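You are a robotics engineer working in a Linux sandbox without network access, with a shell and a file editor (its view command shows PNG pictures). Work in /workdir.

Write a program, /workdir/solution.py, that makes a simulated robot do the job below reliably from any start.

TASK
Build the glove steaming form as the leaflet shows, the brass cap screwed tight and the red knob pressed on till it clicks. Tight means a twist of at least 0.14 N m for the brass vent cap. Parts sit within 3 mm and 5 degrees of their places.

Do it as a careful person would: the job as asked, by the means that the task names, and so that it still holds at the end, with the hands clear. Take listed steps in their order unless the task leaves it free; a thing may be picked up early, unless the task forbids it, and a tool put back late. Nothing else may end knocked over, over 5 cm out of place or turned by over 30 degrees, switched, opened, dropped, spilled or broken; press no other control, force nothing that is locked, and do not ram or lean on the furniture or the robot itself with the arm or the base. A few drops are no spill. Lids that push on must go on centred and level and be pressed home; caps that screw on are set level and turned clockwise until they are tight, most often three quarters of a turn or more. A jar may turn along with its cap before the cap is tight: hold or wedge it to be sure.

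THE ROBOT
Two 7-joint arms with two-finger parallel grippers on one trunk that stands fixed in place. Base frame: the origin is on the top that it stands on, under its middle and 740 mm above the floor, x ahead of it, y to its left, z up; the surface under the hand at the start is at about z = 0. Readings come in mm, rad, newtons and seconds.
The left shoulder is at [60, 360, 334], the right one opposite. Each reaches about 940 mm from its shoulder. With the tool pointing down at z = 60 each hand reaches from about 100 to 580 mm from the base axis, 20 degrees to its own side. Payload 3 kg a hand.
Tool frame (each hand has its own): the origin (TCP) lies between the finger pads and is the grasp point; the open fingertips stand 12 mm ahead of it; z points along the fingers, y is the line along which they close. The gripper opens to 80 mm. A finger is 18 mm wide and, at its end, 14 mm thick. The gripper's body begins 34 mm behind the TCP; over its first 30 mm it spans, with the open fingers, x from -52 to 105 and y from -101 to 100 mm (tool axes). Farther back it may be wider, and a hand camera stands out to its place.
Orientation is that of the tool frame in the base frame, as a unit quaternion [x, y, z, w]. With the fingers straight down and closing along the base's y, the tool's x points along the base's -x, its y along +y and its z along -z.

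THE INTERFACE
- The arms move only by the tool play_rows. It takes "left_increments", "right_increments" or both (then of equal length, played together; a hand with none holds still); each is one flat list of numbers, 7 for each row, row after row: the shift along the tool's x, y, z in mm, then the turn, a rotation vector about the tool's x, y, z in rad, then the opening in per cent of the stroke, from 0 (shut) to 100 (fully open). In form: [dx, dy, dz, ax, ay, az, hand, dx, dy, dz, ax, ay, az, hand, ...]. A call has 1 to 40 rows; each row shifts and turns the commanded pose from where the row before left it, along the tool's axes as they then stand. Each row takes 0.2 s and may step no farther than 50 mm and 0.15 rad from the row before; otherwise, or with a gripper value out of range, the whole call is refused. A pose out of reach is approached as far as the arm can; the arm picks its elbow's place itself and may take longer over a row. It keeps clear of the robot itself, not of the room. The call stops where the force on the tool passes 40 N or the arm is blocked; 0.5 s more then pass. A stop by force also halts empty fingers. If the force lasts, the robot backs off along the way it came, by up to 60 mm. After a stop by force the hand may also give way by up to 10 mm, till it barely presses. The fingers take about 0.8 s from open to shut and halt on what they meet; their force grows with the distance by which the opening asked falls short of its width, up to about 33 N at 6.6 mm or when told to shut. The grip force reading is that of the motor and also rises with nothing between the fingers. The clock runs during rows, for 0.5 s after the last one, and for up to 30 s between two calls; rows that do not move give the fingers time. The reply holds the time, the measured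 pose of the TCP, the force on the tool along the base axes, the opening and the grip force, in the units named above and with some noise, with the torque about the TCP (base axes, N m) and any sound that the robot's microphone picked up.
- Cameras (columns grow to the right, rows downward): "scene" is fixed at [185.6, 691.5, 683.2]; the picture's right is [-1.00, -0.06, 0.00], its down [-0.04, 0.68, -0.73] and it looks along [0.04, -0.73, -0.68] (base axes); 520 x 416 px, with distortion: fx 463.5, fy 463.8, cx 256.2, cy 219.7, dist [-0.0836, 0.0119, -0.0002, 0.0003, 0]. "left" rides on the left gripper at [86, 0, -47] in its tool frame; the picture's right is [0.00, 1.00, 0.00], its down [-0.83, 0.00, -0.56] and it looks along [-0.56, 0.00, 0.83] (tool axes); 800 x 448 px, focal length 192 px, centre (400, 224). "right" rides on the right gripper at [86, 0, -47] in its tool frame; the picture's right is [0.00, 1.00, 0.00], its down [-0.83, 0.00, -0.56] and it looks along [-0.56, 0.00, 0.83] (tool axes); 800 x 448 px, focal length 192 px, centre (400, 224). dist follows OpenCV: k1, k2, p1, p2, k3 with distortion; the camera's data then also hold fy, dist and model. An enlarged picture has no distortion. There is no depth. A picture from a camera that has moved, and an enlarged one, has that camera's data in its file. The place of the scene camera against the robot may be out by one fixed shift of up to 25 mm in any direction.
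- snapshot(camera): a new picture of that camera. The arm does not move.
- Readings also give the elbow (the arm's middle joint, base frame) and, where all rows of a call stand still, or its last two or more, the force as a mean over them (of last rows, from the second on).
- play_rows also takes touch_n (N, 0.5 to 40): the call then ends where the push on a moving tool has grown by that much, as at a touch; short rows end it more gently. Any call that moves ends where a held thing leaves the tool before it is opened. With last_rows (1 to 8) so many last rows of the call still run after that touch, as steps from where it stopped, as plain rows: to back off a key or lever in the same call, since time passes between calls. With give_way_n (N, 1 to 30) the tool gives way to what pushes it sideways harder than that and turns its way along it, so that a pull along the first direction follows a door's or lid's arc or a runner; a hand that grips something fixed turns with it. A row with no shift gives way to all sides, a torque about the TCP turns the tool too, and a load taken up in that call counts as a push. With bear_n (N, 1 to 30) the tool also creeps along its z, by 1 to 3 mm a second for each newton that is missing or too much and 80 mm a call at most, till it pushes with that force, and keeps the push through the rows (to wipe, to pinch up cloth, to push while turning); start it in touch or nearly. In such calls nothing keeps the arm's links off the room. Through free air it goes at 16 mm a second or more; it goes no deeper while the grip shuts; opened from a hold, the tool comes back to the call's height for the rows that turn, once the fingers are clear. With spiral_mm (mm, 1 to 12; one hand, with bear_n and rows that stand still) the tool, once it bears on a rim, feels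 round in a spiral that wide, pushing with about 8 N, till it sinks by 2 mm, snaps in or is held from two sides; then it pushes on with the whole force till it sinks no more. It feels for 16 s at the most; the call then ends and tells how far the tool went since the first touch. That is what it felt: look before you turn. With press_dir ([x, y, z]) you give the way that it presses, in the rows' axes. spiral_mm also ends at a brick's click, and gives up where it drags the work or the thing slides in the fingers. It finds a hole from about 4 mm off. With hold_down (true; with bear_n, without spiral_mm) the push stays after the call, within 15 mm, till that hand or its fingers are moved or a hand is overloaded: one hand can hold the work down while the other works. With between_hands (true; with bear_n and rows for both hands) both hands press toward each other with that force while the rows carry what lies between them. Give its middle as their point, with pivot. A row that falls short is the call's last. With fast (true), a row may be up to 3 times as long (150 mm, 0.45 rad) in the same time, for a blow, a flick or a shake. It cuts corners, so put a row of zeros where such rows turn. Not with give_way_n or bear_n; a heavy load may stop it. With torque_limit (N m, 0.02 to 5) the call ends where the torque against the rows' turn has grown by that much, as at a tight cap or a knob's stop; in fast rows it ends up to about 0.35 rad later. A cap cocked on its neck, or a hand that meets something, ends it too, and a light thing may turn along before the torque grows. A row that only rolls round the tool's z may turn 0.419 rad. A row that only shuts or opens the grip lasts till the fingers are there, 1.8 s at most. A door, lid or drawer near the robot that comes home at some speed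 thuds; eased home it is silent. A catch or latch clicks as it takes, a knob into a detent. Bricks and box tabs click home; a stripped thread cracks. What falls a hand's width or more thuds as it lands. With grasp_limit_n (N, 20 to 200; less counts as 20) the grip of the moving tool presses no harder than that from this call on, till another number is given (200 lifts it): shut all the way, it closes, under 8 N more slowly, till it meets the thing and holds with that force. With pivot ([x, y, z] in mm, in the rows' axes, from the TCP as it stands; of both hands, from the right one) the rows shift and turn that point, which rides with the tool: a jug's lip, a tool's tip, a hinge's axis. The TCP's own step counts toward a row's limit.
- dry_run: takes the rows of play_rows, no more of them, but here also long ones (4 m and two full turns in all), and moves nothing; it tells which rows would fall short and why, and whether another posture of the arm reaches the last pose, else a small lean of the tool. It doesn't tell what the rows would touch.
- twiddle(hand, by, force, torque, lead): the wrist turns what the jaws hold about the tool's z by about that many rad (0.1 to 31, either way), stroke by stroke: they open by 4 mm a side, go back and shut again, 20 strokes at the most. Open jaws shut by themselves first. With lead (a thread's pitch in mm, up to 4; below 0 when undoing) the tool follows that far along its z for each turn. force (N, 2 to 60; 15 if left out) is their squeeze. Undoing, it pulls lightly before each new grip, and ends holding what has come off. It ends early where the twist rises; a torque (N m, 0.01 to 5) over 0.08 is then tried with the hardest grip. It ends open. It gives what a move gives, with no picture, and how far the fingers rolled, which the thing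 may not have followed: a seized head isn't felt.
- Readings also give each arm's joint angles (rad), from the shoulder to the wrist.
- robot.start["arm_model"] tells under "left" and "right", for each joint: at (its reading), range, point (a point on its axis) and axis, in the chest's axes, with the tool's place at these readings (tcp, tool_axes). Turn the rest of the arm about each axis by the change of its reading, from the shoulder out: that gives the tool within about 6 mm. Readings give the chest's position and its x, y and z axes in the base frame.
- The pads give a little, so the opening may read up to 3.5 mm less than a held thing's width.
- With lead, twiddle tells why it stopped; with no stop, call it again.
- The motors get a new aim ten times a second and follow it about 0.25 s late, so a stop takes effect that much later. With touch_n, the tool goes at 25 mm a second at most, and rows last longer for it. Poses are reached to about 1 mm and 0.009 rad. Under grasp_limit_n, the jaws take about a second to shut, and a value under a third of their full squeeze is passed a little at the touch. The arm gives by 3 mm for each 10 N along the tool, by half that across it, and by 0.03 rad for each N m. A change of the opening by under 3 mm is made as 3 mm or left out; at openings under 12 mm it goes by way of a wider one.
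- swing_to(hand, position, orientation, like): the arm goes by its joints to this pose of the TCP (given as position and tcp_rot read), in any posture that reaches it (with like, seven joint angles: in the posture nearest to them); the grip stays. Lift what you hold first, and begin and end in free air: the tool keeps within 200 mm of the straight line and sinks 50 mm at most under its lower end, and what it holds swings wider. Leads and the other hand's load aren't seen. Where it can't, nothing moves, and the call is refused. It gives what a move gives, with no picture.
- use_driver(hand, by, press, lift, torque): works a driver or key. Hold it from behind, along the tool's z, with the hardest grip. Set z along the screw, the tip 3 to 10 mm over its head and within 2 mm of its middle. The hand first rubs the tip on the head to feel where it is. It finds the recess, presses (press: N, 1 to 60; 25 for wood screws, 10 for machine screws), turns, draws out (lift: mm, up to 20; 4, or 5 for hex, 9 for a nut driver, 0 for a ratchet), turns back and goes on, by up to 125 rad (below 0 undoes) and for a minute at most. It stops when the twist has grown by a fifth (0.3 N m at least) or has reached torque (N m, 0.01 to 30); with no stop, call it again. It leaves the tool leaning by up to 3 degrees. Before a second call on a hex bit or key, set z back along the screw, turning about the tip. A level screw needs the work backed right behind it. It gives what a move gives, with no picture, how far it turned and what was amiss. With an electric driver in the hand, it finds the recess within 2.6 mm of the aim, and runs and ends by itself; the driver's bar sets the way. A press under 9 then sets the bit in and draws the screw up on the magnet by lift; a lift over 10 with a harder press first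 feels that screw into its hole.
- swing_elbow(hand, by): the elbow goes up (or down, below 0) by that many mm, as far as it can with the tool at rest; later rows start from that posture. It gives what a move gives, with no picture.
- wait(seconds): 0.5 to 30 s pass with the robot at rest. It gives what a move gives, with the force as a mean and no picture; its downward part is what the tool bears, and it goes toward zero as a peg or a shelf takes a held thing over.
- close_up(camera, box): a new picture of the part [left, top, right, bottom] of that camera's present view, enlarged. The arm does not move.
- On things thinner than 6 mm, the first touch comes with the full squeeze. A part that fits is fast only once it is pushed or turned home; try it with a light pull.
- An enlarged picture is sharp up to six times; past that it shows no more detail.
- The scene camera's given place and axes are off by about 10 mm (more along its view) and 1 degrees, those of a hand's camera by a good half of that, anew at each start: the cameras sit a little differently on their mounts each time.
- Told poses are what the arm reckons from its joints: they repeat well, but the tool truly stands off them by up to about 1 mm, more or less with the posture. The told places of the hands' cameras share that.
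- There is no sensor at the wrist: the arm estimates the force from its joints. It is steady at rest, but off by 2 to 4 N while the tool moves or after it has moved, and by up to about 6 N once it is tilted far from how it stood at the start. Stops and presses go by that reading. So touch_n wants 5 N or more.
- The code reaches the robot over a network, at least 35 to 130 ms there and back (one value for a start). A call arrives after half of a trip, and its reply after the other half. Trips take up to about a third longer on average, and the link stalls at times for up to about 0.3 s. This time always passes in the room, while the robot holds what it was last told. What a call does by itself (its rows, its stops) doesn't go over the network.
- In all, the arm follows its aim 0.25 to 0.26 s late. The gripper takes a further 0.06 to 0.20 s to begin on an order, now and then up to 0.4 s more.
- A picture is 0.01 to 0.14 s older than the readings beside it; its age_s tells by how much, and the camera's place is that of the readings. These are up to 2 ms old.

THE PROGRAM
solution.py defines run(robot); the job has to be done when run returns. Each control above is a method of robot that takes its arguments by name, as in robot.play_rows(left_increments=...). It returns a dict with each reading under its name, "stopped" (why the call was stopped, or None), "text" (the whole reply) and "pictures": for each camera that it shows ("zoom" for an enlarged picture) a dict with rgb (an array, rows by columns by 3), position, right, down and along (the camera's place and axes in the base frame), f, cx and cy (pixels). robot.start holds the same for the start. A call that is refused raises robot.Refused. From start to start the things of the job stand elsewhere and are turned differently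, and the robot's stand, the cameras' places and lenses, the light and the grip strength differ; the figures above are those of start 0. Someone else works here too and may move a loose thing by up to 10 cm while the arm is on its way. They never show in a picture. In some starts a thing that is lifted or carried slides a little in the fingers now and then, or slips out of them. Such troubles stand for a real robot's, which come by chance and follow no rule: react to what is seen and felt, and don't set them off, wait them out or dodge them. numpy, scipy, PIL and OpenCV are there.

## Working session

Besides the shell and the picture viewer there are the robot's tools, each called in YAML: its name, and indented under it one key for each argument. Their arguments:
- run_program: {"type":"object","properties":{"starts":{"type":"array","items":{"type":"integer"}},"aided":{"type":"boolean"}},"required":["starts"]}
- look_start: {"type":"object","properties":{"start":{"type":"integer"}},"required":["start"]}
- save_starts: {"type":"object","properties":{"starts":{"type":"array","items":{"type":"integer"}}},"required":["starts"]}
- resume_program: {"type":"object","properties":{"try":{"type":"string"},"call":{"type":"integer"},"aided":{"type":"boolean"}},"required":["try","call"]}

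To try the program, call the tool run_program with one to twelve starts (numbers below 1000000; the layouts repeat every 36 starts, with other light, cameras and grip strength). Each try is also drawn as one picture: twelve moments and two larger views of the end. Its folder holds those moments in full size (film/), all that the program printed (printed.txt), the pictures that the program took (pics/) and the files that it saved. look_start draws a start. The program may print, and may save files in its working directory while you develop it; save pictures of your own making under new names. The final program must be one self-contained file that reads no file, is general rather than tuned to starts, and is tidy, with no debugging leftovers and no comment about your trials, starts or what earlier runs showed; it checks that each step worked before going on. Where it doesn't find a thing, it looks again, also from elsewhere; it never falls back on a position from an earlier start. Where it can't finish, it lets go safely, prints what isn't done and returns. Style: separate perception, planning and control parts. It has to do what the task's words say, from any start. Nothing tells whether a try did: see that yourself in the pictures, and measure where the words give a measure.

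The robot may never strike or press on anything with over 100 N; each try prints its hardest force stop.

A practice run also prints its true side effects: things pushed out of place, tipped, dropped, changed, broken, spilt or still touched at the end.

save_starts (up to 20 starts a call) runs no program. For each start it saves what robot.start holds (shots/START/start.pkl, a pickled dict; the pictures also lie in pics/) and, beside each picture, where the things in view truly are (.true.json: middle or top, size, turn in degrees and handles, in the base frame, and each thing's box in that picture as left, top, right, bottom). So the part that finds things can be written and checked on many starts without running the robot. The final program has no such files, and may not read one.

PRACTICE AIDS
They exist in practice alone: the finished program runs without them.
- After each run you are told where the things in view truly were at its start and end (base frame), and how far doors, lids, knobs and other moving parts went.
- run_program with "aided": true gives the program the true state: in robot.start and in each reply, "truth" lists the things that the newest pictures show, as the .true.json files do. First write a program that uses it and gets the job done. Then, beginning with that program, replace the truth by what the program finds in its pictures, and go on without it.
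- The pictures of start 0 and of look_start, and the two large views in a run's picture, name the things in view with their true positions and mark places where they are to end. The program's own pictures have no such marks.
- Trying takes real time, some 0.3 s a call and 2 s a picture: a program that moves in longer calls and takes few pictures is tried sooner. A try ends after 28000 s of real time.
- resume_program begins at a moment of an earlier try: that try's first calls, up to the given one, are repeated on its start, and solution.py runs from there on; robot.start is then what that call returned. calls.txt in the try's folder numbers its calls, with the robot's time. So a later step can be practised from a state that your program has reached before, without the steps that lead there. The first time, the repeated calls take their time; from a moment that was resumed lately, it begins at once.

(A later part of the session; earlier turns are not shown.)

```bash
cd /workdir; cat src/j_job.py
```

```text
# =============================================================================
# Control: the job
# =============================================================================

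TIGHT = 0.17                # N m: the twist that the cap has to bear, with a margin
VIEWS = ({"left": ((230, 270), (300, 0)), "right": ((300, -240), (220, -500))},
         {"left": ((330, 140), (200, -90)), "right": ((220, -170), (370, -420))})


class Job:
    """Builds the form step by step, one hand at a time."""

    def __init__(self, robot):
        self.hands = {name: Hand(robot, name) for name in HANDS}
        self.world, self.done, self.surveys, self.lost = World(), 0, 0, True
        self.planner = Planner(self.world, {name: hand.arm for name, hand in self.hands.items()})
        self.active = self.hands[HANDS[0]]

    # ---- getting about

    def other(self, hand):
        return self.hands[HANDS[hand.name == HANDS[0]]]

    def swing(self, hand, joints):
        """Go to a posture by a clear way; False if there is none."""
        if np.abs(hand.joints - joints).max() < 0.02:
            return True
        other = self.other(hand)
        room = Room(hand.arm, self.world.solids() + arm_solids(other.arm, other.joints))
        way = room.route(hand.joints, joints, hand.width, hand.load)
        for stop in way or ():
            hand.swing(stop)
        return way is not None

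    def park(self, hand):
        joints = self.planner.parks[hand.name]
        return np.abs(hand.joints - joints).max() < 0.2 or self.swing(hand, joints)

    def travel(self, hand, joints):
        other = self.other(hand)
        parked = self.park(other) or self.park(hand) and self.park(other)
        self.active, self.planner.favourite = hand, hand.name
        if not (parked and self.swing(hand, joints)):
            raise Trouble(f"there is no clear way for the {hand.name} arm")

    # ---- looking

    def prepare(self):
        """Lift the hands over the leaflet and find their cameras' true places."""
        for hand in self.hands.values():
            hand.order = 100.0
            hand.rise(max(0.0, 400 - hand.tool[2, 3]))
        for hand in self.hands.values():
            for _ in range(4):
                if hand.calibrate():
                    break
                hand.move(hand.tool @ pose(rotation=turn(Z, 0.4 * hand.arm.side)))
            else:
                raise Trouble(f"the {hand.name} camera does not show its fingers")

    def survey(self):
        """Look over the whole table, from other places than the last time."""
        views, places = {}, VIEWS[self.surveys % len(VIEWS)]
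        self.surveys += 1
        for hand in (self.active, self.other(self.active)):
            hand.own_view.frame = hand.own_view.tool @ hand.mount
            views[hand] = [hand.own_view]
            for x, y in places[hand.name]:
                self.travel(hand, self.planner.viewpoint(hand.name, x, y))
                views[hand].append(hand.overview())
        wanted = [kind for kind, _, _ in STEPS[len(self.world.mounted):]]
        for hand in self.hands.values():
            if hand.part:
                wanted.remove(hand.part.kind)
        missing = self.world.update(list(views.values()), wanted)
        if missing:
            raise Lost(f"the {missing[0]} was not found")
        for hand in views:
            hand.mount = hand.own_view.mount
        self.lost = False

    def see(self, hand, thing):
        """Look closely at a thing on the table."""
        if thing is self.world.base:
            return self.see_form(hand, (0, POST_ROW, PALM_FOOT))
        picture = hand.look(carry(thing.frame, thing.shape.edges[:, :3]), 16, hand.jaws)
        twins = TWINS.get(thing.kind, []) if thing.kind in self.world.fallen else []
        found, *flipped = (find_on_table(Thing(thing.kind, thing.frame @ twin, CLOSE_SHAPES[thing.kind]), picture, self.world.solids(thing))
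                           for twin in [np.eye(4)] + twins)
        found = max([found] + [other for other in flipped if other.merit > found.merit + 8], key=lambda each: each.merit)
        if found.share < CLEAR * (1 if thing.upright else 0.8):
            self.world.doubt(thing)
            raise Lost(f"the {thing.kind} is not where it was")
        thing.frame = found.frame

    def see_form(self, hand, seat):
        """Look closely at the form around one place on it, or at all of it if little shows there."""
        world, shape = self.world, self.world.form(self.done)
        unsure = [each for part in world.mounted[self.done:] for rise in (0, 10) for each in placed(pose(rise * Z), part.solids)]
        hiding = hand.holding + unsure + world.solids(world.base, *world.mounted)
        for span in (40, 110):
            picture = hand.look(carry(world.base.frame, seat + grid((-span, span), (-span, span), (0, 30))), 14, hand.jaws)
            found = find_on_table(world.base, picture, hiding, shape)
            if found.share > 0.8 * CLEAR and found.count > 35:
                return world.move(world.base, found.frame)
        if len(visible_edges(shape, world.base.frame, picture, hiding)[0]) > 60:
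            raise Lost("the base is not where it was")

    def see_held(self, hand):
        """Check that the hand still holds its part, and find out how."""
        part = hand.part
        if not hand.has_part:
            raise Lost(f"the {part.kind} is not in the fingers")
        picture = hand.look(carry(hand.held, part.shape.edges[:, :3]), 12)
        found = find_in_hand(part, hand.held, picture, hand.jaws + self.world.solids())
        if found.share > 0.8 * CLEAR:
            hand.grip = hand.grip.at(inverse(found.frame) @ picture.tool)

    def see_seated(self, part, seat):
        """How far a part on the form stands proud of its place; infinite if that does not show from here."""
        hand = self.active
        if np.linalg.norm(hand.tool[:3, 3] - part.middle) > 170:
            return np.inf
        hand.open_to(80)
        self.see_form(hand, seat)
        picture = hand.look(carry(part.frame, part.shape.edges[:, :3]), 16)
        found = find_seated(part, picture, hand.jaws + self.world.solids(part))
        step = found.frame[:3, 3] - part.frame[:3, 3]
        return step[2] if found.share > CLEAR and np.linalg.norm(step[:2]) < 2.5 else np.inf

    # ---- handling a part

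    def let_go(self, hand):
        hand.open_to(min(hand.grip.width + 12, hand.grip.opening))
        hand.part = hand.grip = None

    def grasp(self, plan):
        """Shut the fingers on or behind a thing; False if it stands otherwise than planned for."""
        hand, thing, grip, planned = self.hands[plan.hand], plan.thing, plan.grip, plan.thing.frame
        self.planner.tried.append((hand.name, grip))
        hand.open_to(80)
        self.travel(hand, plan.pick.joints)
        self.see(hand, thing)
        if apart(planned, thing.frame) > 2.5:
            self.planner.tried.pop()
            return False
        tool = thing.frame @ inverse(planned) @ plan.pick.tool
        hand.check_reach(shifted(tool, HOVER * Z), tool)
        hand.open_to(grip.opening)
        hand.move(shifted(tool, (HOVER - 5) * Z))
        if not hand.ease(tool):
            self.world.fallen.add(thing.kind)
            raise Lost(f"something is in the way to the {thing.kind}")
        hand.shut()
        for _ in range(2 * (grip.start is not grip.tool)):
            hand.open_to(grip.width + 6)
            hand.shut()
        if not -4.5 < hand.width - grip.width < 3:
            self.world.fallen.add(thing.kind)
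            raise Lost(f"the {thing.kind} did not come between the fingers")
        hand.grip = grip.at(grip.tool @ inverse(tool) @ hand.tool)
        return True

    def lift(self, hand, part):
        self.world.loose.remove(part)
        hand.part, hand.tries = part, 0
        hand.clicked = self.other(hand).clicked = False
        hand.rise(HOVER, pace=15.0)

    def slide(self, hand, thing, way):
        """Drag, tip or shove a thing along its way; the next survey tells where it came to rest."""
        start, self.lost = hand.tool, True
        self.world.fallen.add(thing.kind)
        tools = thing.frame @ way @ hand.grip.tool
        if thing.kind == "palm" and hand.grip.width:        # its wedge does not stay in the jaws for long
            free = hand.sweep(*tools)
        else:
            free = hand.try_move(*tools, pace=2.0, spin=0.03, touch_n=38 if thing is self.world.base else 15)
        self.world.move(thing, hand.held)
        if hand.grip.width == 0:
            hand.move(shifted(hand.tool, 5 * unit(start[:3, 3] - hand.tool[:3, 3])), pace=3.0)
        self.let_go(hand)
        hand.rise(HOVER)
        if not free:
            raise Lost(f"the {thing.kind} did not go the whole way")

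    def lower(self, hand, frame, travel):
        """Lower the held part toward a pose till it touches; returns how far above that it stopped."""
        grip, above = hand.grip, shifted(frame, (travel + 4) * Z)
        hand.move(shifted(above @ grip.tool, 22 * Z))
        free = hand.ease(above @ grip.tool, 4.0)
        self.see_held(hand)
        if apart(grip.tool, hand.grip.tool) > 3 or travel and not free:
            hand.tries += not free
            hand.rise(20)
            raise Trouble(f"the {hand.part.kind} does not sit in the fingers as it did")
        tool = frame @ hand.grip.tool
        if free:
            hand.settle(shifted(tool, (travel + 3) * Z))
            if not hand.touches(shifted(tool, (travel - 4) * Z), 8, 1.0) and travel:
                hand.touches(shifted(tool, -4 * Z), 8, 2.0)
        if not hand.has_part:
            raise Lost(f"the {hand.part.kind} left the fingers")
        return hand.held[2, 3] - frame[2, 3]

    def set_aside(self, hand, goal=None):
        """Put the held part down on the table."""
        self.see_held(hand)
        part = hand.part
        station = self.planner.put_down(hand.name, part, hand.grip, hand.joints, goal)
        if station.cost == np.inf:
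            raise Trouble(f"there is no place to put the {part.kind} down")
        self.travel(hand, station.joints)
        self.see_held(hand)
        self.lower(hand, station.part, 0.0)
        part.frame = station.rest
        self.let_go(hand)
        self.world.loose.append(part)
        hand.rise(station.rise + 15)

    def mount(self, hand, seat, travel):
        """Bring the held part onto its post or into its socket; put it down if this grip will not do."""
        self.see_held(hand)
        part, grip, base = hand.part, hand.grip, self.world.base.frame
        station = place_station(self.planner.room(hand.name), part, grip, self.planner.goal(seat, travel), hand.joints)
        hand.tries += 1
        if station.cost == np.inf or hand.tries > 4:
            return self.set_aside(hand)
        self.travel(hand, station.joints)
        self.see_held(hand)
        self.see_form(hand, seat)
        if max(apart(grip.tool, hand.grip.tool), apart(base, self.world.base.frame)) > 3:
            return
        frame = self.world.base.frame @ inverse(base) @ station.part
        hand.check_reach(frame @ hand.grip.tool)
        proud = self.lower(hand, frame, travel)
        if proud > travel - 2.5:
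            hand.bear(10, spiral_mm=3)
            proud = hand.held[2, 3] - frame[2, 3]
        if not hand.has_part or not -3.3 < proud < travel - 2.5:
            self.world.fallen.add(part.kind)
            raise Trouble(f"the {part.kind} did not go on")
        if proud > 1.5 and part.kind not in DISCS:
            hand.touches(shifted(frame @ hand.grip.tool, -8 * Z), 22, 2.0)
        self.let_go(hand)
        part.frame = self.world.base.frame @ pose(seat)
        self.world.mounted.append(part)
        hand.move(shifted(frame @ grip.tool, station.rise * Z))

    # ---- making a part fast

    def hover(self, part, seat, find):
        """Bring a hand over a part on the form, to the station that find gives for its room."""
        choices = [(find(self.planner.room(name, part), part, hand.joints), hand) for name, hand in self.hands.items()]
        station, hand = min(choices, key=lambda choice: choice[0].cost + (choice[1] is not self.active))
        if station.cost == np.inf:
            raise Trouble(f"no hand can get at the {part.kind} on the form")
        before = self.world.base.frame
        hand.open_to(80)
        self.travel(hand, station.joints)
        self.see_form(hand, seat)
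        if apart(before, self.world.base.frame) > 3:
            raise Trouble("the base has moved")
        station.tool = self.world.base.frame @ inverse(before) @ station.tool
        hand.check_reach(shifted(station.tool, 25 * Z), station.tool)
        return hand, station

    def screw(self, cap, seat):
        """Turn the cap clockwise, stroke by stroke, till it bears the twist."""
        hand, station = self.hover(cap, seat, screw_station)
        hand.open_to(40)
        hand.move(shifted(station.tool, 25 * Z), shifted(station.tool, 3 * Z), pace=5.0, touch_n=10)
        for turned in np.arange(0, 11 * np.pi, station.stroke):
            start = shifted(station.tool, max(0.0, 3 - 0.2 * turned) * Z)
            hand.move(start)
            if hand.twiddle(station.stroke) and turned < 8.5 * np.pi:
                continue
            hand.move(start)
            if self.bears_twist(hand):
                hand.rise(station.rise)
                return
        raise Trouble("the cap does not get tight")

    def bears_twist(self, hand):
        """Twist the cap with the hardest grip; what the wrist is rid of as the jaws open is the twist that it bore."""
        hand.shut()
        if abs(hand.width - DISCS["cap"] + 1) > 3:
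            raise Trouble("the cap is not in the fingers")
        hand.move(hand.tool @ pose(rotation=turn(Z, 0.15)), spin=0.03)
        hand.wait()
        twist = hand.twist
        hand.open_to(40)
        return twist - hand.twist >= TIGHT

    def press(self, part, seat, forces=()):
        """Feel for a part with the fingertips and press on it with each force, till it clicks; returns how far it stands proud."""
        hand, station = self.hover(part, seat, press_station)
        hand.open_to(station.opening)
        hand.move(shifted(station.tool, 20 * Z))
        if not hand.touches(shifted(station.tool, -5 * Z), 7, 1.5):
            self.world.mounted.remove(part)
            self.world.fallen.add(part.kind)
            raise Lost(f"the {part.kind} is not on the form")
        for force in forces:
            if not self.clicked:
                hand.rise(2)
                hand.touches(shifted(station.tool, -14 * Z), force, 0.7)
        proud = hand.tool[2, 3] - station.tool[2, 3]
        hand.try_move(shifted(station.tool, (station.rise + 10) * Z))
        return proud

    @property
    def clicked(self):
        """Whether a click was heard since the last part was taken up."""
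        return any(hand.clicked for hand in self.hands.values())

    def fasten(self, part, seat):
        """Screw or press a part home as it needs, and check by sight, touch or sound that it is."""
        if part.kind == "knob":
            home = self.press(part, seat, (31, 37)) < (3 if self.clicked else 1)
        elif part.kind == "cap":
            if self.see_seated(part, seat) == np.inf:
                self.press(part, seat)
            self.screw(part, seat)
            home = self.see_seated(part, seat) < 2 or self.press(part, seat) < 2
        else:
            home = self.see_seated(part, seat) < 2 or self.press(part, seat, [31]) < 2
        if not home:
            raise Trouble(f"the {part.kind} is not home")

    # ---- the steps

    def fetch(self, part, seat, travel):
        """Take up a part, or first move it or something else so that it can be taken."""
        plan = self.planner.plan(part, seat, travel)
        if not plan.hand:
            raise Lost(f"no hand can get at the {part.kind}")
        if not self.grasp(plan):
            return
        if plan.goal.way is not None:
            self.planner.slid.append(plan.goal.frame)
            self.slide(self.active, plan.thing, plan.goal.way)
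        else:
            self.lift(self.active, plan.thing)
            if plan.goal.final:
                return
            self.set_aside(self.active, plan.goal)
        self.planner.tried.pop()

    def advance(self):
        """Do the next piece of the present step."""
        kind, seat, travel = STEPS[self.done]
        world, hand = self.world, next((hand for hand in self.hands.values() if hand.part), None)
        part = next((thing for thing in world.loose if thing.kind == kind), None)
        if self.lost:
            self.survey()
        elif len(world.mounted) > self.done:
            self.fasten(world.mounted[-1], seat)
            self.done += 1
            self.planner.tried.clear()
        elif hand and hand.part.kind == kind:
            self.mount(hand, seat, travel)
        elif hand:
            self.set_aside(hand)
        elif part:
            self.fetch(part, seat, travel)
        else:
            world.fallen.add(kind)
            raise Lost(f"no {kind} was found")

    def back_off(self):
        """After a trouble: note what has left the fingers, and take the active hand straight up, out of the work."""
        for hand in self.hands.values():
            if hand.part and not hand.has_part:
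                self.world.fallen.add(hand.part.kind)
                self.let_go(hand)
                self.lost = True
        hand = self.active
        if not hand.part and hand.width > 5 and hand.order == 0:
            hand.open_to(hand.width + 10)
        for _ in range(8):
            if self.planner.room(hand.name).swing_gap(hand.joints[None], hand.width, hand.load)[0] > 15 and hand.tool[2, 3] > 70:
                break
            hand.try_move(shifted(hand.tool, 25 * Z), pace=10.0)

    def build(self):
        self.prepare()
        for step in range(len(STEPS)):
            troubles = 0
            for _ in range(60):
                try:
                    self.advance()
                except Trouble as trouble:
                    troubles += 1
                    if troubles > 20:
                        raise
                    print(f"Trying again: {trouble}.")
                    self.lost = self.lost or isinstance(trouble, Lost) or troubles % 3 == 0
                    self.back_off()
                if self.done > step:
                    break
            else:
                raise Trouble(f"the {STEPS[step][0]} does not get to its place")

    def finish(self):
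        """Put down whatever is still held, and take the hands out of the way."""
        for hand in (self.active, self.other(self.active)):
            try:
                if hand.part:
                    self.set_aside(hand)
                self.park(hand)
            except Trouble as trouble:
                print(f"The {hand.name} hand is not clear: {trouble}.")


def run(robot):
    job = Job(robot)
    try:
        job.build()
        print("The form is built.")
    except (Trouble, robot.Refused) as trouble:
        print(f"Stopped: {trouble}. Not done: {', '.join(kind for kind, _, _ in STEPS[job.done:])}.")
        job.back_off()
    job.finish()
```

```bash
cd /workdir; cat src/h_grasps.py | head -300
```

```text
# =============================================================================
# Planning: grips, and where to take and to set a part
# =============================================================================

PAD_MIDDLE = 3.0            # how far the middle of the pads lies ahead of the TCP
FINGERTIP = 12.0            # how far the fingertips stand ahead of the TCP
HOVER = 60.0                # the height above a grip from which the hand goes straight down
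SPINS = np.radians(np.arange(0, 360, 15))
TILTS = (0, 15, -15, 30, -30, 45, -45, 60, -60)
SHARES = np.linspace(0, 1, 7)           # the points at which a slide is checked
STROKES = np.radians((80, 55, 35))      # how far the wrist may turn the cap at a time
TURNS_NEEDED = {"upright": 0, "slanted": 1, "lying": 1, "lying back": 1, "on end": 1, "on end back": 1,
                "upside down": 2, "flat": 2, "flat back": 2, "leaning": 3}          # till a part stands upright
LEEWAY = 42.0, np.radians(24)           # how far the base or the rack may be shifted and turned to make room
STANDOFF = 4.0              # how far behind a thing the fingertips come down to shove it


class Grip:
    """A way to hold a part: the tool's pose in the part's frame, the width held, and how awkward it is.

    The fingers come down at the start pose. Where that differs, they slide or turn the part as they shut."""

    def __init__(self, tool, width, opening, cost=0.0, start=None):
        self.tool, self.width, self.opening, self.cost = tool, width, min(opening, 80.0), cost
        self.start = tool if start is None else start

    def at(self, tool):
        return Grip(tool, self.width, self.opening)


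def grip_at(point, width, tilt, spin=0, cost=0.0, play=18.0, roll=0, aside=0.0, skew=0):
    """The grip with the pads' middle at a point of the part. Angles are in degrees; a tilt above zero has the camera on top."""
    tilt, spin, roll, skew = np.radians((tilt, spin, roll, skew))
    pads = pose(point, turn(Z, spin) @ turn(Y, tilt) @ DOWN @ turn(Z, roll))
    tool, start = pads @ pose(-PAD_MIDDLE * Z), None
    if aside or skew:
        start = pose(point, turn(X, skew)) @ pose(np.negative(point)) @ tool @ pose(aside * Y)
        play += width / np.cos(skew) - width + 18 * abs(np.tan(skew)) + 2 * abs(aside)
    return Grip(tool, width, width + play, cost + (abs(tilt) * 4 / np.pi + 0.6) * (tilt != 0) + 0.2 * (tilt < 0), start)


def over_table(size, tilt):
    """How far from the axis of a lying round part the pads' middle must be for their corners to clear the table."""
    corner = 9 * (abs(np.sin(np.radians(tilt))) + abs(np.cos(np.radians(tilt))))
    return np.sign(tilt) * max(0.0, corner + 3 - size / 2)


def digit_grips(size, length, rest):
    if rest == "upright":
        grips = [grip_at((0, 0, length - depth), size, tilt, cost=cost) for depth, cost in ((26, 0), (17, 0.4))
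                 for tilt in TILTS + (52, -52, 75, 90)]
        return grips + [grip_at((over_table(size, tilt), 0, length - 24), size, tilt, cost=2) for tilt in (37, 45, 60, 75, -52, -60)]
    steep = (60, 75, 90, 110, 125, -60, -75, -90, -110, -125)
    ways = [(depth, tilt, {"cost": cost, "play": play}) for depth, cost, play in ((24, 0, 18), (17, 0.8, 10), (42, 1.5, 10))
            for tilt in (37, 45, -52) + steep]
    ways += [(depth, tilt, {"cost": 3, "play": 7, "aside": aside}) for depth in (24, 40, 15) for aside in (-20, 20) for tilt in steep]
    ways += [(depth, tilt, {"cost": 2 + skew / 15, "play": 7, "skew": side * skew})
             for depth, skew in ((18, 22), (29, 22), (29, 35), (30, 45)) for side in (-1, 1) for tilt in steep]
    grips = [grip_at((over_table(size, tilt), 0, length - depth), size, tilt, **options) for depth, tilt, options in ways]
    return grips + [grip_at((over_table(size, tilt), 0, length / 2), length, tilt, cost=5, roll=90) for tilt in (90, -90) if length < 72]


def disc_grips(size, height, rest):
    low = height / 2 + 3.5
    if rest == "lying":
        return [grip_at((over_table(size, tilt), 0, low + 1), size, tilt) for tilt in (45, 55, 62, 70, 80, 90, -45, -55, -75, -90)]
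    if rest == "upside down":
        return [grip_at((0, 0, height - rise), size, side * tilt, cost=cost) for rise, cost in ((15, 0), (18, 2))
                for tilt in (127, 135, 143, 150, 158, 180)[:6 - cost] for side in (1, -1)]
    grips = [grip_at((0, 0, low + rise), size, tilt, cost=rise / 3) for rise in (0, 2.5, 5, 7)
             for tilt in TILTS + (37, -37, 53) if rise < 3 or abs(tilt) > 20]
    return grips + [grip_at((0, 0, low + rise), size, tilt, cost=2 + rise / 3, play=8, aside=side * (36 - size / 2))
                    for rise, tilts in ((1, (0, 15)), (4, (30, 45, 50, -22, -30)), (6.5, (50, 55, -30))) for tilt in tilts for side in (-1, 1)]


def cuff_grips(rest):
    if rest == "upright":
        grips = [grip_at((x, 0, 40.5), 32, tilt, spin, cost) for x, cost in ((0, 0), (-12, 2), (12, 2))
                 for tilt in TILTS for spin in (0, 180)]
        return grips + [grip_at((0, 0, 40.5), 64, tilt, spin, 2.5) for tilt in TILTS for spin in (90, 270)]
    if rest == "upside down":
        return [grip_at((0, 0, 12), 66, side * tilt, spin) for tilt in (125, 135, 145, 160, 180) for side in (1, -1) for spin in (90, 270)]
    ways = [(0, 65, 90)] if "lying" in rest else [(-14, 33, 0), (14, 33, 0)]
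    grips = [grip_at((x, 0, z), width, tilt, spin + half) for x, width, spin in ways for half in (0, 180)
             for z, tilts in ((36, (45, 60, 67, 74)), (29, (82, -50, -60, -75, -90))) for tilt in tilts]
    return grips + [grip_at((0, 0, 22.5), 45, 90, spin, 4, roll=roll) for spin in range(0, 360, 18) for roll in (90, -90) if "lying" in rest]


def palm_grips(rest):
    if rest in ("upright", "slanted"):
        return [grip_at((x, 0, z), 24, tilt, spin, cost) for x, z, cost in ((-4, 66, 0), (-22, 66, 1), (16, 66, 1), (-4, 75, 1))
                for tilt in TILTS for spin in (0, 180)]
    if rest in ("lying", "upside down"):
        height, tilts = (62, (37, 45, 60, 90)) if rest == "lying" else (24, (125, 135, 145))
        return [grip_at((-24, 0, height), 24, side * tilt, spin) for tilt in tilts for side in (1, -1) for spin in (0, 180)]
    # Lying flat it is too wide for the jaws: they pinch the wedge under the thumb's socket, which does for tipping it up.
    face = pose((-61, 0, 33.6), turn(Y, np.radians(20)) @ turn(X, -np.pi / 2 if rest == "flat" else np.pi / 2))
    return [Grip(face @ grip_at((0, 0, 0), 20, 0, spin).tool, 20, 28) for spin in (0, 180)]


def grips_for(kind, rest):
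    if kind in DIGITS:
        return digit_grips(*DIGITS[kind], rest)
    if kind in DISCS:
        return disc_grips(DISCS[kind], SHAPES[kind].height, rest)
    return cuff_grips(rest) if kind == "cuff" else palm_grips(rest)


GRIPS = {(kind, rest): grips_for(kind, rest) for kind in RESTS for rest in RESTS[kind]}
GRIPS.update({(kind, "leaning"): [grip for rest in RESTS[kind] if "flat" not in rest for grip in GRIPS[kind, rest]] for kind in RESTS})
GRIPS["rack", "upright"] = [grip_at((x, 0, 16), 50, tilt, spin, abs(x) / 100) for x in (-105, -45, 0, 45, 105)
                            for tilt in (0, 30, -30, 45, -45, 55, 65) for spin in (0, 180)]


def spun(thing, frame):
    """The poses that a part may have at a place: a round one may be turned at will."""
    return frame @ pose(rotation=turn(Z, SPINS)) if thing.round else frame[None]


def tipped(thing, frames, grip):
    """Poses that lean a little off these, toward or away from the hand; let go in one, a part rights itself."""
    frames = np.concatenate([frames @ grip.tool @ pose(rotation=turn(Y, angle)) @ inverse(grip.tool) for angle in (-0.2, 0.2)])
    return shifted(frames, np.outer([-Thing(thing.kind, frame).gap([]) for frame in frames], Z))


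class Station:
    """Where a hand works: the tool's pose, the part's pose, and the posture from which it comes down by the rise."""

    def __init__(self, cost=np.inf, tool=None, part=None, rise=0.0, joints=None):
        self.cost, self.tool, self.part, self.rise, self.joints = cost, tool, part, rise, joints
        self.stroke = self.opening = 0.0            # for turning, and for pressing
        self.rest = part                            # the part's pose once it is let go


def best_station(room, thing, frames, grip, rise, sight, near=None, path=()):
    """The best of a part's poses at which the hand can come down by the rise, shut or open, and go up again.

    sight gives a height above the station, and a point that the camera should see from there;
    path gives further poses for the tool to pass, in its own frame at the station."""
    tools = frames @ grip.start
    cost = np.where(tools[:, 2, 2] < 0.1, 0.0, np.inf)
    own = placed(frames[0], thing.shape.solids)
    onward = [tools @ step for step in path]
    lifts = [shifted(tools, height * Z) for height in np.linspace(0, rise, int(rise / 18) + 2)]
    for index, each in enumerate(lifts + onward):
        able = np.isfinite(cost)
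        jaws = np.minimum(room.jaw_gap(each[able], grip.opening), room.jaw_gap(each[able], grip.width) + 1)
        body = room.body_gap(each[able], own if index < len(lifts) else ())
        cost[able] = np.maximum(cost[able], 1.5 * crowding(jaws - 0.7, 5) + 3 * crowding(body - 1.5, 10))
        if np.isinf(cost).all():
            return Station()
    if grip.start is not grip.tool:
        load = load_spheres(thing.shape, inverse(grip.tool))
        cost += crowding(gap(room.solids[1:] + ARM_FEET, carry(tools, load[:, :3]), load[:, 3]) + 1, 5)
    able = np.flatnonzero(np.isfinite(cost))
    if not len(able):
        return Station()
    cost[able] += room.blindness(carry(tools[able], MOUNT[:3, 3]) + sight[0] * Z, sight[1]) + room.doubt(tools[able])
    moves = [each[able] for each in [lifts[len(lifts) // 2], tools] + onward[2::3]]
    strain, joints = room.reach(lifts[-1][able], moves, near)
    best = np.argmin(cost[able] + strain)
    return Station(cost[able][best] + strain[best], tools[able][best], frames[able][best], rise, joints[best])


def pick_station(room, thing, grip, path=()):
    return best_station(room, thing, spun(thing, thing.frame), grip, HOVER, (HOVER, thing.middle), path=path)


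def place_station(room, thing, grip, goal, near=None):
    held = Grip(grip.tool, grip.width, min(grip.width + 12, grip.opening))
    sight = (goal.travel + 4, goal.frame[:3, 3] + (goal.travel + 6) * Z)
    frames = spun(thing, goal.frame)
    station = best_station(room, thing, frames, held, goal.travel + 35, sight, near)
    if station.cost > 3 and not goal.final and thing.kind in TWINS and not thing.upright:
        leaning = best_station(room, thing, tipped(thing, frames, grip), held, 35, sight, near)
        leaning.cost += 1.5
        station = min(station, leaning, key=lambda each: each.cost)
    station.rest = goal.frame
    return station


def screw_station(room, cap, near):
    """From where to turn the cap, and by how much at a time."""
    stations = []
    for stroke in STROKES:
        path = pose(rotation=turn(Z, np.linspace(0, stroke, 10)[1:]))
        station = best_station(room, cap, spun(cap, cap.frame), Grip(pose(15.5 * Z, DOWN), 28, 40), 45, (45, cap.middle), near, path)
        station.cost, station.stroke = station.cost + 2 / stroke, stroke
        stations.append(station)
    return min(stations, key=lambda station: station.cost)


def press_station(room, thing, near):
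    """From where to press on the top of a part with the fingertips."""
    opening = 18.0 * (thing.kind == "cuff")         # astride the posts
    grip = Grip(pose((thing.shape.height + FINGERTIP) * Z, DOWN), opening, opening)
    station = best_station(room, thing, thing.frame @ pose(rotation=turn(Z, SPINS)), grip, 45, (45, thing.middle), near)
    station.opening = opening
    return station


def turned(thing, axis, angle):
    """A thing's pose after a turn about its middle."""
    return pose(thing.middle, turn(axis, angle)) @ pose(-thing.middle) @ thing.frame


def tipping(palm, swivel):
    """The poses through which a flat palm rolls over its far edge till it settles on that side, swivelling by an angle."""
    down, shares = -np.sign(palm.frame[2, 1]), np.linspace(0, 1, 10)
    edge = palm.frame @ pose((39, 10.8 * down, 58))
    rolled = pose(edge[:3, 3], turn(Z, swivel * shares) @ edge[:3, :3] @ turn(Z, down * shares * np.radians(84)))
    return rolled @ inverse(edge) @ palm.frame


def come_down(thing):
    """The pose in which a part comes to rest on the table, once it is off whatever held it up."""
    frame = thing.frame
    if (thing.kind, thing.rest) == ("palm", "leaning"):
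        normal = frame[:3, 1] * np.sign(frame[2, 1])
        frame = turned(thing, unit(np.cross(normal, Z)), angle_between(normal, Z))
    return shifted(frame, -Thing(thing.kind, frame).gap([]) * Z)


def free_way(room, shape, frames):
    """How far from everything a thing ends that slides through these poses; None if it runs into something."""
    points = carry(frames, shape.edges[:, :3]) + 2 * Z
    gaps = (distance(room.solids[1:] + ARM_FEET, points, 2 * FAR) - shape.edges[:, 6]).min(1)
    return gaps[-1] if gaps.min() > min(gaps[0] - 1.5, 6) else None


def shoves(thing):
    """Pushes that slide a thing: the point pushed at, the push, and the poses through which that should take it.

    The base is pushed at its plate, or at what stands on that."""
    low = max(0.0, thing.gap([])) + 8
    if thing.kind in RESTS:
        ways = grid(SPINS[::2], [0], [low], (45, 90))
    else:
        ways = grid(heading(thing.frame) + SPINS[::6], (0, -40, 40, -68, 68), (low, 38), (40, 52))
    for way, aside, height, length in ways:
        axes = pose((*thing.middle[:2], height), turn(Z, way))
        path = carry(axes, grid(np.arange(-130, 50), [aside], [0]))
        gaps = distance(thing.solids, path)
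        touch, push = path[np.argmax(gaps < max(gaps.min(), 0) + 1)], length * axes[:3, 0]
        end = pose(touch + push, turn(Z, -aside * length / (aside ** 2 + 110 ** 2))) @ pose(-touch) @ thing.frame
        for last in [come_down(Thing(thing.kind, end))] + [end] * int(low > 12) if gaps.min() < 0 or thing.kind in RESTS else ():
            yield touch, push, np.vstack([between(thing.frame, end, SHARES[:-1]), last[None]])


def shove_station(room, thing, touch, push):
    """From where the shut fingertips can push a thing at a point; the more upright the hand, the better."""
    jaws, best, fingers = jaw_spheres(0), Station(), Thing(thing.kind, thing.frame, Shape([], [thing.shape.edges]))
    for tilt in (0, 15, -15, 30, -30, 38, -38, 45, -45, 52, -52, 57):
        tools = pose(touch, turn(Z, SPINS) @ turn(Y, np.radians(tilt)) @ DOWN) @ pose(-8 * Z)
        tips, body = ((carry(tools[0], spheres[:, :3])[:, 2] - spheres[:, 3]).min() for spheres in (jaws, BODY_SPHERES))
        if tips - body > touch[2] - 1:              # the hand's body would keep the fingertips too high
            continue
        tools = shifted(tools, max(touch[2] - 4 - tips, 3 - body) * Z)
        for _ in range(60):
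            close = gap(thing.solids, carry(tools, jaws[:, :3]), jaws[:, 3]) < STANDOFF
            tools[close] = shifted(tools[close], -unit(push))
        tools = tools[gap(thing.solids, carry(tools, BODY_SPHERES[:, :3]), BODY_SPHERES[:, 3]) > (8 if thing.kind in RESTS else 18)]
        if len(tools) and abs(tilt) / 15 < best.cost:
            path = [inverse(tools) @ shifted(tools, share * (push + STANDOFF * unit(push))) for share in SHARES[1:]]
            station = best_station(room, fingers, tools, Grip(pose(), 0, 0), HOVER, (HOVER, touch), path=path)
            station.cost += abs(tilt) / 15
            best = min(best, station, key=lambda each: each.cost)
    return best


def resting_places(room, thing, rest, spots, count=3):
    """Poses for a part that is to rest in a certain way, at the most open spots of the table."""
    room_at = np.minimum(*(distance(room.solids[1:] + ARM_FEET, spots + z * Z, 150.0) + z / 2 for z in (0, 50)))
    merit = room_at - 0.08 * np.linalg.norm(spots - (320, 0, 15), axis=1)
    angles = [0.0] if thing.round and rest == "upright" else SPINS[::3]
    frames = []
    for _ in range(count):
        spot = spots[merit.argmax()]
        merit[np.linalg.norm(spots - spot, axis=1) < 110] = -np.inf
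        frames += [pose((*spot[:2], 0), turn(Z, angle)) @ RESTS[thing.kind][rest] for angle in angles]
    return frames


def useful_rests(thing):
    """The ways of resting from which a part can be brought to the form, the best first."""
    if thing.kind in DIGITS:
        return ["lying", "upright"]
    return ["upright"] if thing.upright else [rest for rest in ("upright", "lying", "lying back") if rest in RESTS[thing.kind]]


class Goal:
    """Where a thing is to go, how deep it sinks in there, and whether that is on the form.

    For a thing that gets there without being lifted, way holds the poses that it passes, in its own frame."""

    def __init__(self, frame, travel=0.0, final=False, way=None):
        self.frame, self.travel, self.final, self.way = frame, travel, final, way
```

```bash
cd /workdir; cat src/h_grasps.py | tail -n +301
```

```text
class Transfer:
    """One hand's plan to take a thing and set it at a goal."""

    def __init__(self, cost=np.inf, thing=None, hand=None, grip=None, pick=None, goal=None):
        self.cost, self.thing, self.hand, self.grip, self.pick, self.goal = cost, thing, hand, grip, pick, goal


class Carrier:
    """Finds how the hands can move one thing through the given rooms."""

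    def __init__(self, rooms, thing, spots, handicap):
        self.rooms, self.thing, self.spots, self._picks = rooms, thing, spots, {}
        self.choices = sorted(((grip.cost + handicap(hand, grip), hand, grip) for hand in rooms
                               for grip in GRIPS.get((thing.kind, thing.rest), ())), key=lambda choice: choice[0])

    def pick(self, hand, grip):
        if (hand, grip) not in self._picks:
            self._picks[hand, grip] = pick_station(self.rooms[hand], self.thing, grip)
        return self._picks[hand, grip]

    def direct(self, goal, limit=np.inf):
        """The cheapest transfer by either hand that costs less than the limit."""
        best = Transfer()
        for cost, hand, grip in () if "flat" in self.thing.rest else self.choices:
            if cost + 0.3 < limit and cost + self.pick(hand, grip).cost < limit:
                pick = self.pick(hand, grip)
                cost += pick.cost + place_station(self.rooms[hand], self.thing, grip, goal, pick.joints).cost
                if cost < limit:
                    best, limit = Transfer(cost, self.thing, hand, grip, pick, goal), cost
        return best

    def endings(self, goal, rest):
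        """The hands and grips that can set the part at a goal once it rests in a certain way, the cheapest first."""
        choices = [(grip.cost + place_station(room, self.thing, grip, goal).cost, hand, grip)
                   for hand, room in self.rooms.items() for grip in GRIPS[self.thing.kind, rest] if grip.start is grip.tool]
        return sorted((choice for choice in choices if choice[0] < np.inf), key=lambda choice: choice[0])[:24]

    def cheapest_pick(self, choices, thing):
        best = np.inf
        for cost, hand, grip in choices:
            if cost + 0.3 < best:
                best = min(best, cost + pick_station(self.rooms[hand], thing, grip).cost)
        return best

    def hardship(self, goal):
        """How awkward it is at best to take the part, plus how awkward to set it."""
        if "flat" in self.thing.rest:
            return self.tip_up().cost
        taking = self.cheapest_pick(self.choices, self.thing)
        return taking if taking == np.inf else taking + (self.endings(goal, useful_rests(self.thing)[0]) + [(np.inf,)])[0][0]

    def places(self, rest):
        return resting_places(self.rooms[HANDS[0]], self.thing, rest, self.spots)

    def cheapest(self, frames, limit=np.inf):
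        best = Transfer(limit)
        for frame in frames:
            best = min(best, self.direct(Goal(frame), best.cost), key=lambda plan: plan.cost)
        return best

    def aside(self):
        """A transfer to any free spot."""
        return self.cheapest(self.places(useful_rests(self.thing)[0])[::1 if self.thing.kind in DISCS else 3], 14.0)

    def onward(self):
        """A transfer after which a fallen part is nearer to upright, or at least lies in the open."""
        now = self.thing.rest
        for rest in sorted(RESTS[self.thing.kind], key=TURNS_NEEDED.get):
            frames = self.places(rest)
            cramped = min(np.linalg.norm(carry(frame, self.thing.shape.middle) - self.thing.middle) for frame in frames) > 30
            plan = self.cheapest(frames) if TURNS_NEEDED[rest] < TURNS_NEEDED[now] or rest == now and cramped else Transfer()
            if plan.hand:
                return plan
        return Transfer()

    def toward(self, goal):
        """The transfer to a goal; or where that is awkward, to a free spot from which it is easier."""
        if "flat" in self.thing.rest:
            return self.tip_up()
        best = self.direct(goal)
        total = best.cost
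        for rest in useful_rests(self.thing) if total > 8 and any(each.cost < np.inf for each in self._picks.values()) else ():
            endings = self.endings(goal, rest)
            onward = [(self.cheapest_pick(endings, Thing(self.thing.kind, frame)) + 3, frame) for frame in self.places(rest)]
            for second, frame in sorted(onward, key=lambda pair: pair[0]):
                first = self.direct(Goal(frame), 2 * (total - second - 0.3)) if second < total else Transfer()
                if first.hand:
                    best, total = first, first.cost / 2 + second
        return best

    def lead(self, frames):
        """The cheapest way to grip the thing and take it through these poses without lifting it."""
        best, goal = Transfer(), Goal(frames[-1], way=inverse(self.thing.frame) @ frames[1:])
        for cost, hand, grip in self.choices:
            if cost + self.pick(hand, grip).cost < best.cost:
                pick = pick_station(self.rooms[hand], self.thing, grip, inverse(grip.tool) @ goal.way @ grip.tool)
                best = min(best, Transfer(cost + pick.cost, self.thing, hand, grip, pick, goal), key=lambda plan: plan.cost)
        return best

    def tip_up(self):
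        """The transfer that stands a flat palm on its side, where there is room for that."""
        best = Transfer()
        for swivel in (0, 0.5, -0.5, 1, -1):
            frames = tipping(self.thing, swivel)
            if best.cost > 3 + 2 * abs(swivel) and free_way(self.rooms[HANDS[0]], self.thing.shape, frames) is not None:
                plan = self.lead(frames)
                plan.cost += 2 * abs(swivel)
                best = min(best, plan, key=lambda each: each.cost)
        return best

    def shove(self, touch, push, frame):
        """The cheapest way to push the thing at a point, toward a pose."""
        stations = {hand: shove_station(room, self.thing, touch, push) for hand, room in self.rooms.items()}
        hand, station = min(stations.items(), key=lambda pair: pair[1].cost)
        if station.cost == np.inf:
            return Transfer()
        home, end = inverse(self.thing.frame), shifted(self.thing.frame, push + STANDOFF * unit(push))
        return Transfer(station.cost, self.thing, hand, Grip(home @ station.tool, 0, 0), station, Goal(frame, way=[home @ end]))

    def slides(self):
        """The poses of each slide that the thing might make, with the call that plans it.

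        The rack is dragged and all else is shoved; a flat palm may also be turned where it lies."""
        thing, ends, pushes = self.thing, [], []
        if thing.kind == "rack":
            ends = [shifted(thing.frame, LEEWAY[0] * turn(Z, way) @ X) @ pose(rotation=turn(Z, LEEWAY[1] * spin))
                    for way in SPINS[::3] for spin in (0, -1, 1)]
        else:
            pushes = [(frames, partial(self.shove, touch, push, frames[-1])) for touch, push, frames in shoves(thing)]
        if "flat" in thing.rest:
            ends = [turned(thing, Z, angle) for angle in (1, -1, 2, -2)]
        return [(frames, partial(self.lead, frames)) for frames in (between(thing.frame, end, SHARES) for end in ends)] + pushes


class Planner:
    """Decides what to move next, so that a part gets to its place."""

    def __init__(self, world, arms):
        self.world, self.arms = world, arms
        self.parks = {hand: Room(arm, []).reach(pose([(200, arm.side * 700, 420)], turn(Z, arm.side * 1.1) @ DOWN))[1][0]
                      for hand, arm in arms.items()}
        self.parked = {hand: arm_solids(arms[other], self.parks[other]) for hand, other in (HANDS, HANDS[::-1])}
        self.favourite, self.homes = HANDS[0], {}
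        self.tried = []             # each hand and grip that did not get the present part to its place
        self.slid = []              # the poses that things were to slide to; none is aimed at twice

    def room(self, hand, *without):
        """A hand's free space once the other one is out of the way."""
        return Room(self.arms[hand], self.world.solids(*without) + self.parked[hand])

    def handicap(self, hand, grip):
        return 0.7 * (hand != self.favourite) + sum(0.5 + 3 * (way is grip) for name, way in self.tried if name == hand)

    def carrier(self, thing, *gone):
        return Carrier({hand: self.room(hand, thing, *gone) for hand in HANDS}, thing, self.world.spots, self.handicap)

    def goal(self, seat, travel):
        return Goal(self.world.base.frame @ pose(seat), travel, True)

    def viewpoint(self, hand, x, y):
        """The posture with a hand's camera high over a place, looking at the table's middle strip."""
        pitch = np.arcsin(-MOUNT[0, 2]) - np.arctan2(370 - x, 470)
        tools = pose((x, y, 470), turn(Z, np.radians([0, -15, 15])) @ turn(Y, pitch) @ DOWN) @ pose(-MOUNT[:3, 3])
        costs, joints = self.room(hand).reach(tools)
        return joints[np.argmin(costs + (0, 1, 1))]

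    def put_down(self, hand, part, grip, near, goal=None):
        """The station at which a held part can be set on the table: at a goal, or else anywhere."""
        room, rests = self.room(hand), useful_rests(part) + ["lying"] * (not part.upright)
        goals = [goal] * bool(goal) + [Goal(frame) for rest in rests for frame in resting_places(room, part, rest, self.world.spots)]
        best = Station()
        for goal in goals:
            if best.cost > 6:
                best = min(best, place_station(room, part, grip, goal, near), key=lambda station: station.cost)
        return best

    def plan(self, part, seat, travel):
        """The next transfer: of the part itself, or else of something that stands in its way."""
        def hardship(*gone):
            return self.carrier(part, *gone).hardship(self.goal(seat, travel))

        plan = self.carrier(part).toward(self.goal(seat, travel))
        if plan.cost < 10:
            return plan
        bound = hardship() - 1.5
        for blockers in self.blockers(part):
            cost = hardship(*blockers) + 1.5 * len(blockers) if bound > 6 else np.inf
            other = self.carrier(blockers[0]).aside() if cost < bound else Transfer()
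            if other.hand:
                plan, bound = other, cost
        racks = [thing for thing in self.world.loose if thing.kind == "rack"]
        for thing in [part] * (not part.upright or part.kind not in DIGITS) + racks + [self.world.base]:
            if bound > 12 and (thing not in racks or hardship(thing, *self.world.riders(thing)) < bound - 4):
                slide = self.make_room(thing, hardship)
                if slide.cost < bound:
                    plan, bound = slide, slide.cost
        return plan if plan.hand else self.carrier(part).onward()

    def blockers(self, part):
        """Groups of parts that may be in the way to a part, each in the order in which to clear it."""
        near = sorted((thing for thing in self.world.loose if thing.kind in RESTS and thing is not part),
                      key=lambda thing: np.linalg.norm(thing.middle - part.middle))
        return [[near[index] for index in group] for group in ([0], [1], [2], [0, 1], [0, 2], [0, 1, 2], [0, 1, 2, 3])
                if group[-1] < len(near)]

    def may_go(self, thing, frame):
        """Whether a part would stay well on the table, and the base or the rack near where it first stood."""
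        if thing.kind in RESTS:
            before, after = (np.linalg.norm(self.world.spots - carry(each, thing.shape.middle), axis=1).min() for each in (thing.frame, frame))
            return after < max(before, 100)
        step = difference(self.homes.setdefault(thing.kind, thing.frame), frame)
        return np.linalg.norm(step[:3]) < 1.1 * LEEWAY[0] and abs(step[5]) < 1.1 * LEEWAY[1]

    def make_room(self, thing, hardship):
        """A short slide of the part itself, the rack or the base, after which the part is easier to handle."""
        riders, home, best = self.world.riders(thing), thing.frame, Transfer()
        carrier = self.carrier(thing, *riders)
        carrier.thing = Thing(thing.kind, home, self.world.laden(thing, riders))
        slides = [(free_way(carrier.rooms[HANDS[0]], thing.shape, frames), frames[-1], planning)
                  for frames, planning in carrier.slides()
                  if self.may_go(thing, frames[-1]) and all(apart(frames[-1], before) > 3 for before in self.slid)]
        for clearance, frame, planning in sorted((slide for slide in slides if slide[0] is not None), key=lambda slide: -slide[0]):
            slide = planning() if best.cost > 9 else Transfer()
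            if slide.hand:
                self.world.move(thing, frame)
                cost = min(hardship(), np.inf if thing.upright else 50 - clearance / 4)       # in the open, a way may turn up
                if cost > 12 and thing.kind == "rack":
                    cost = min(cost, hardship(*riders) + 1.5 * len(riders))
                slide.thing, slide.cost = thing, 3 + slide.cost / 2 + cost
                self.world.move(thing, home)
                best = min(best, slide, key=lambda plan: plan.cost)
        return best
```

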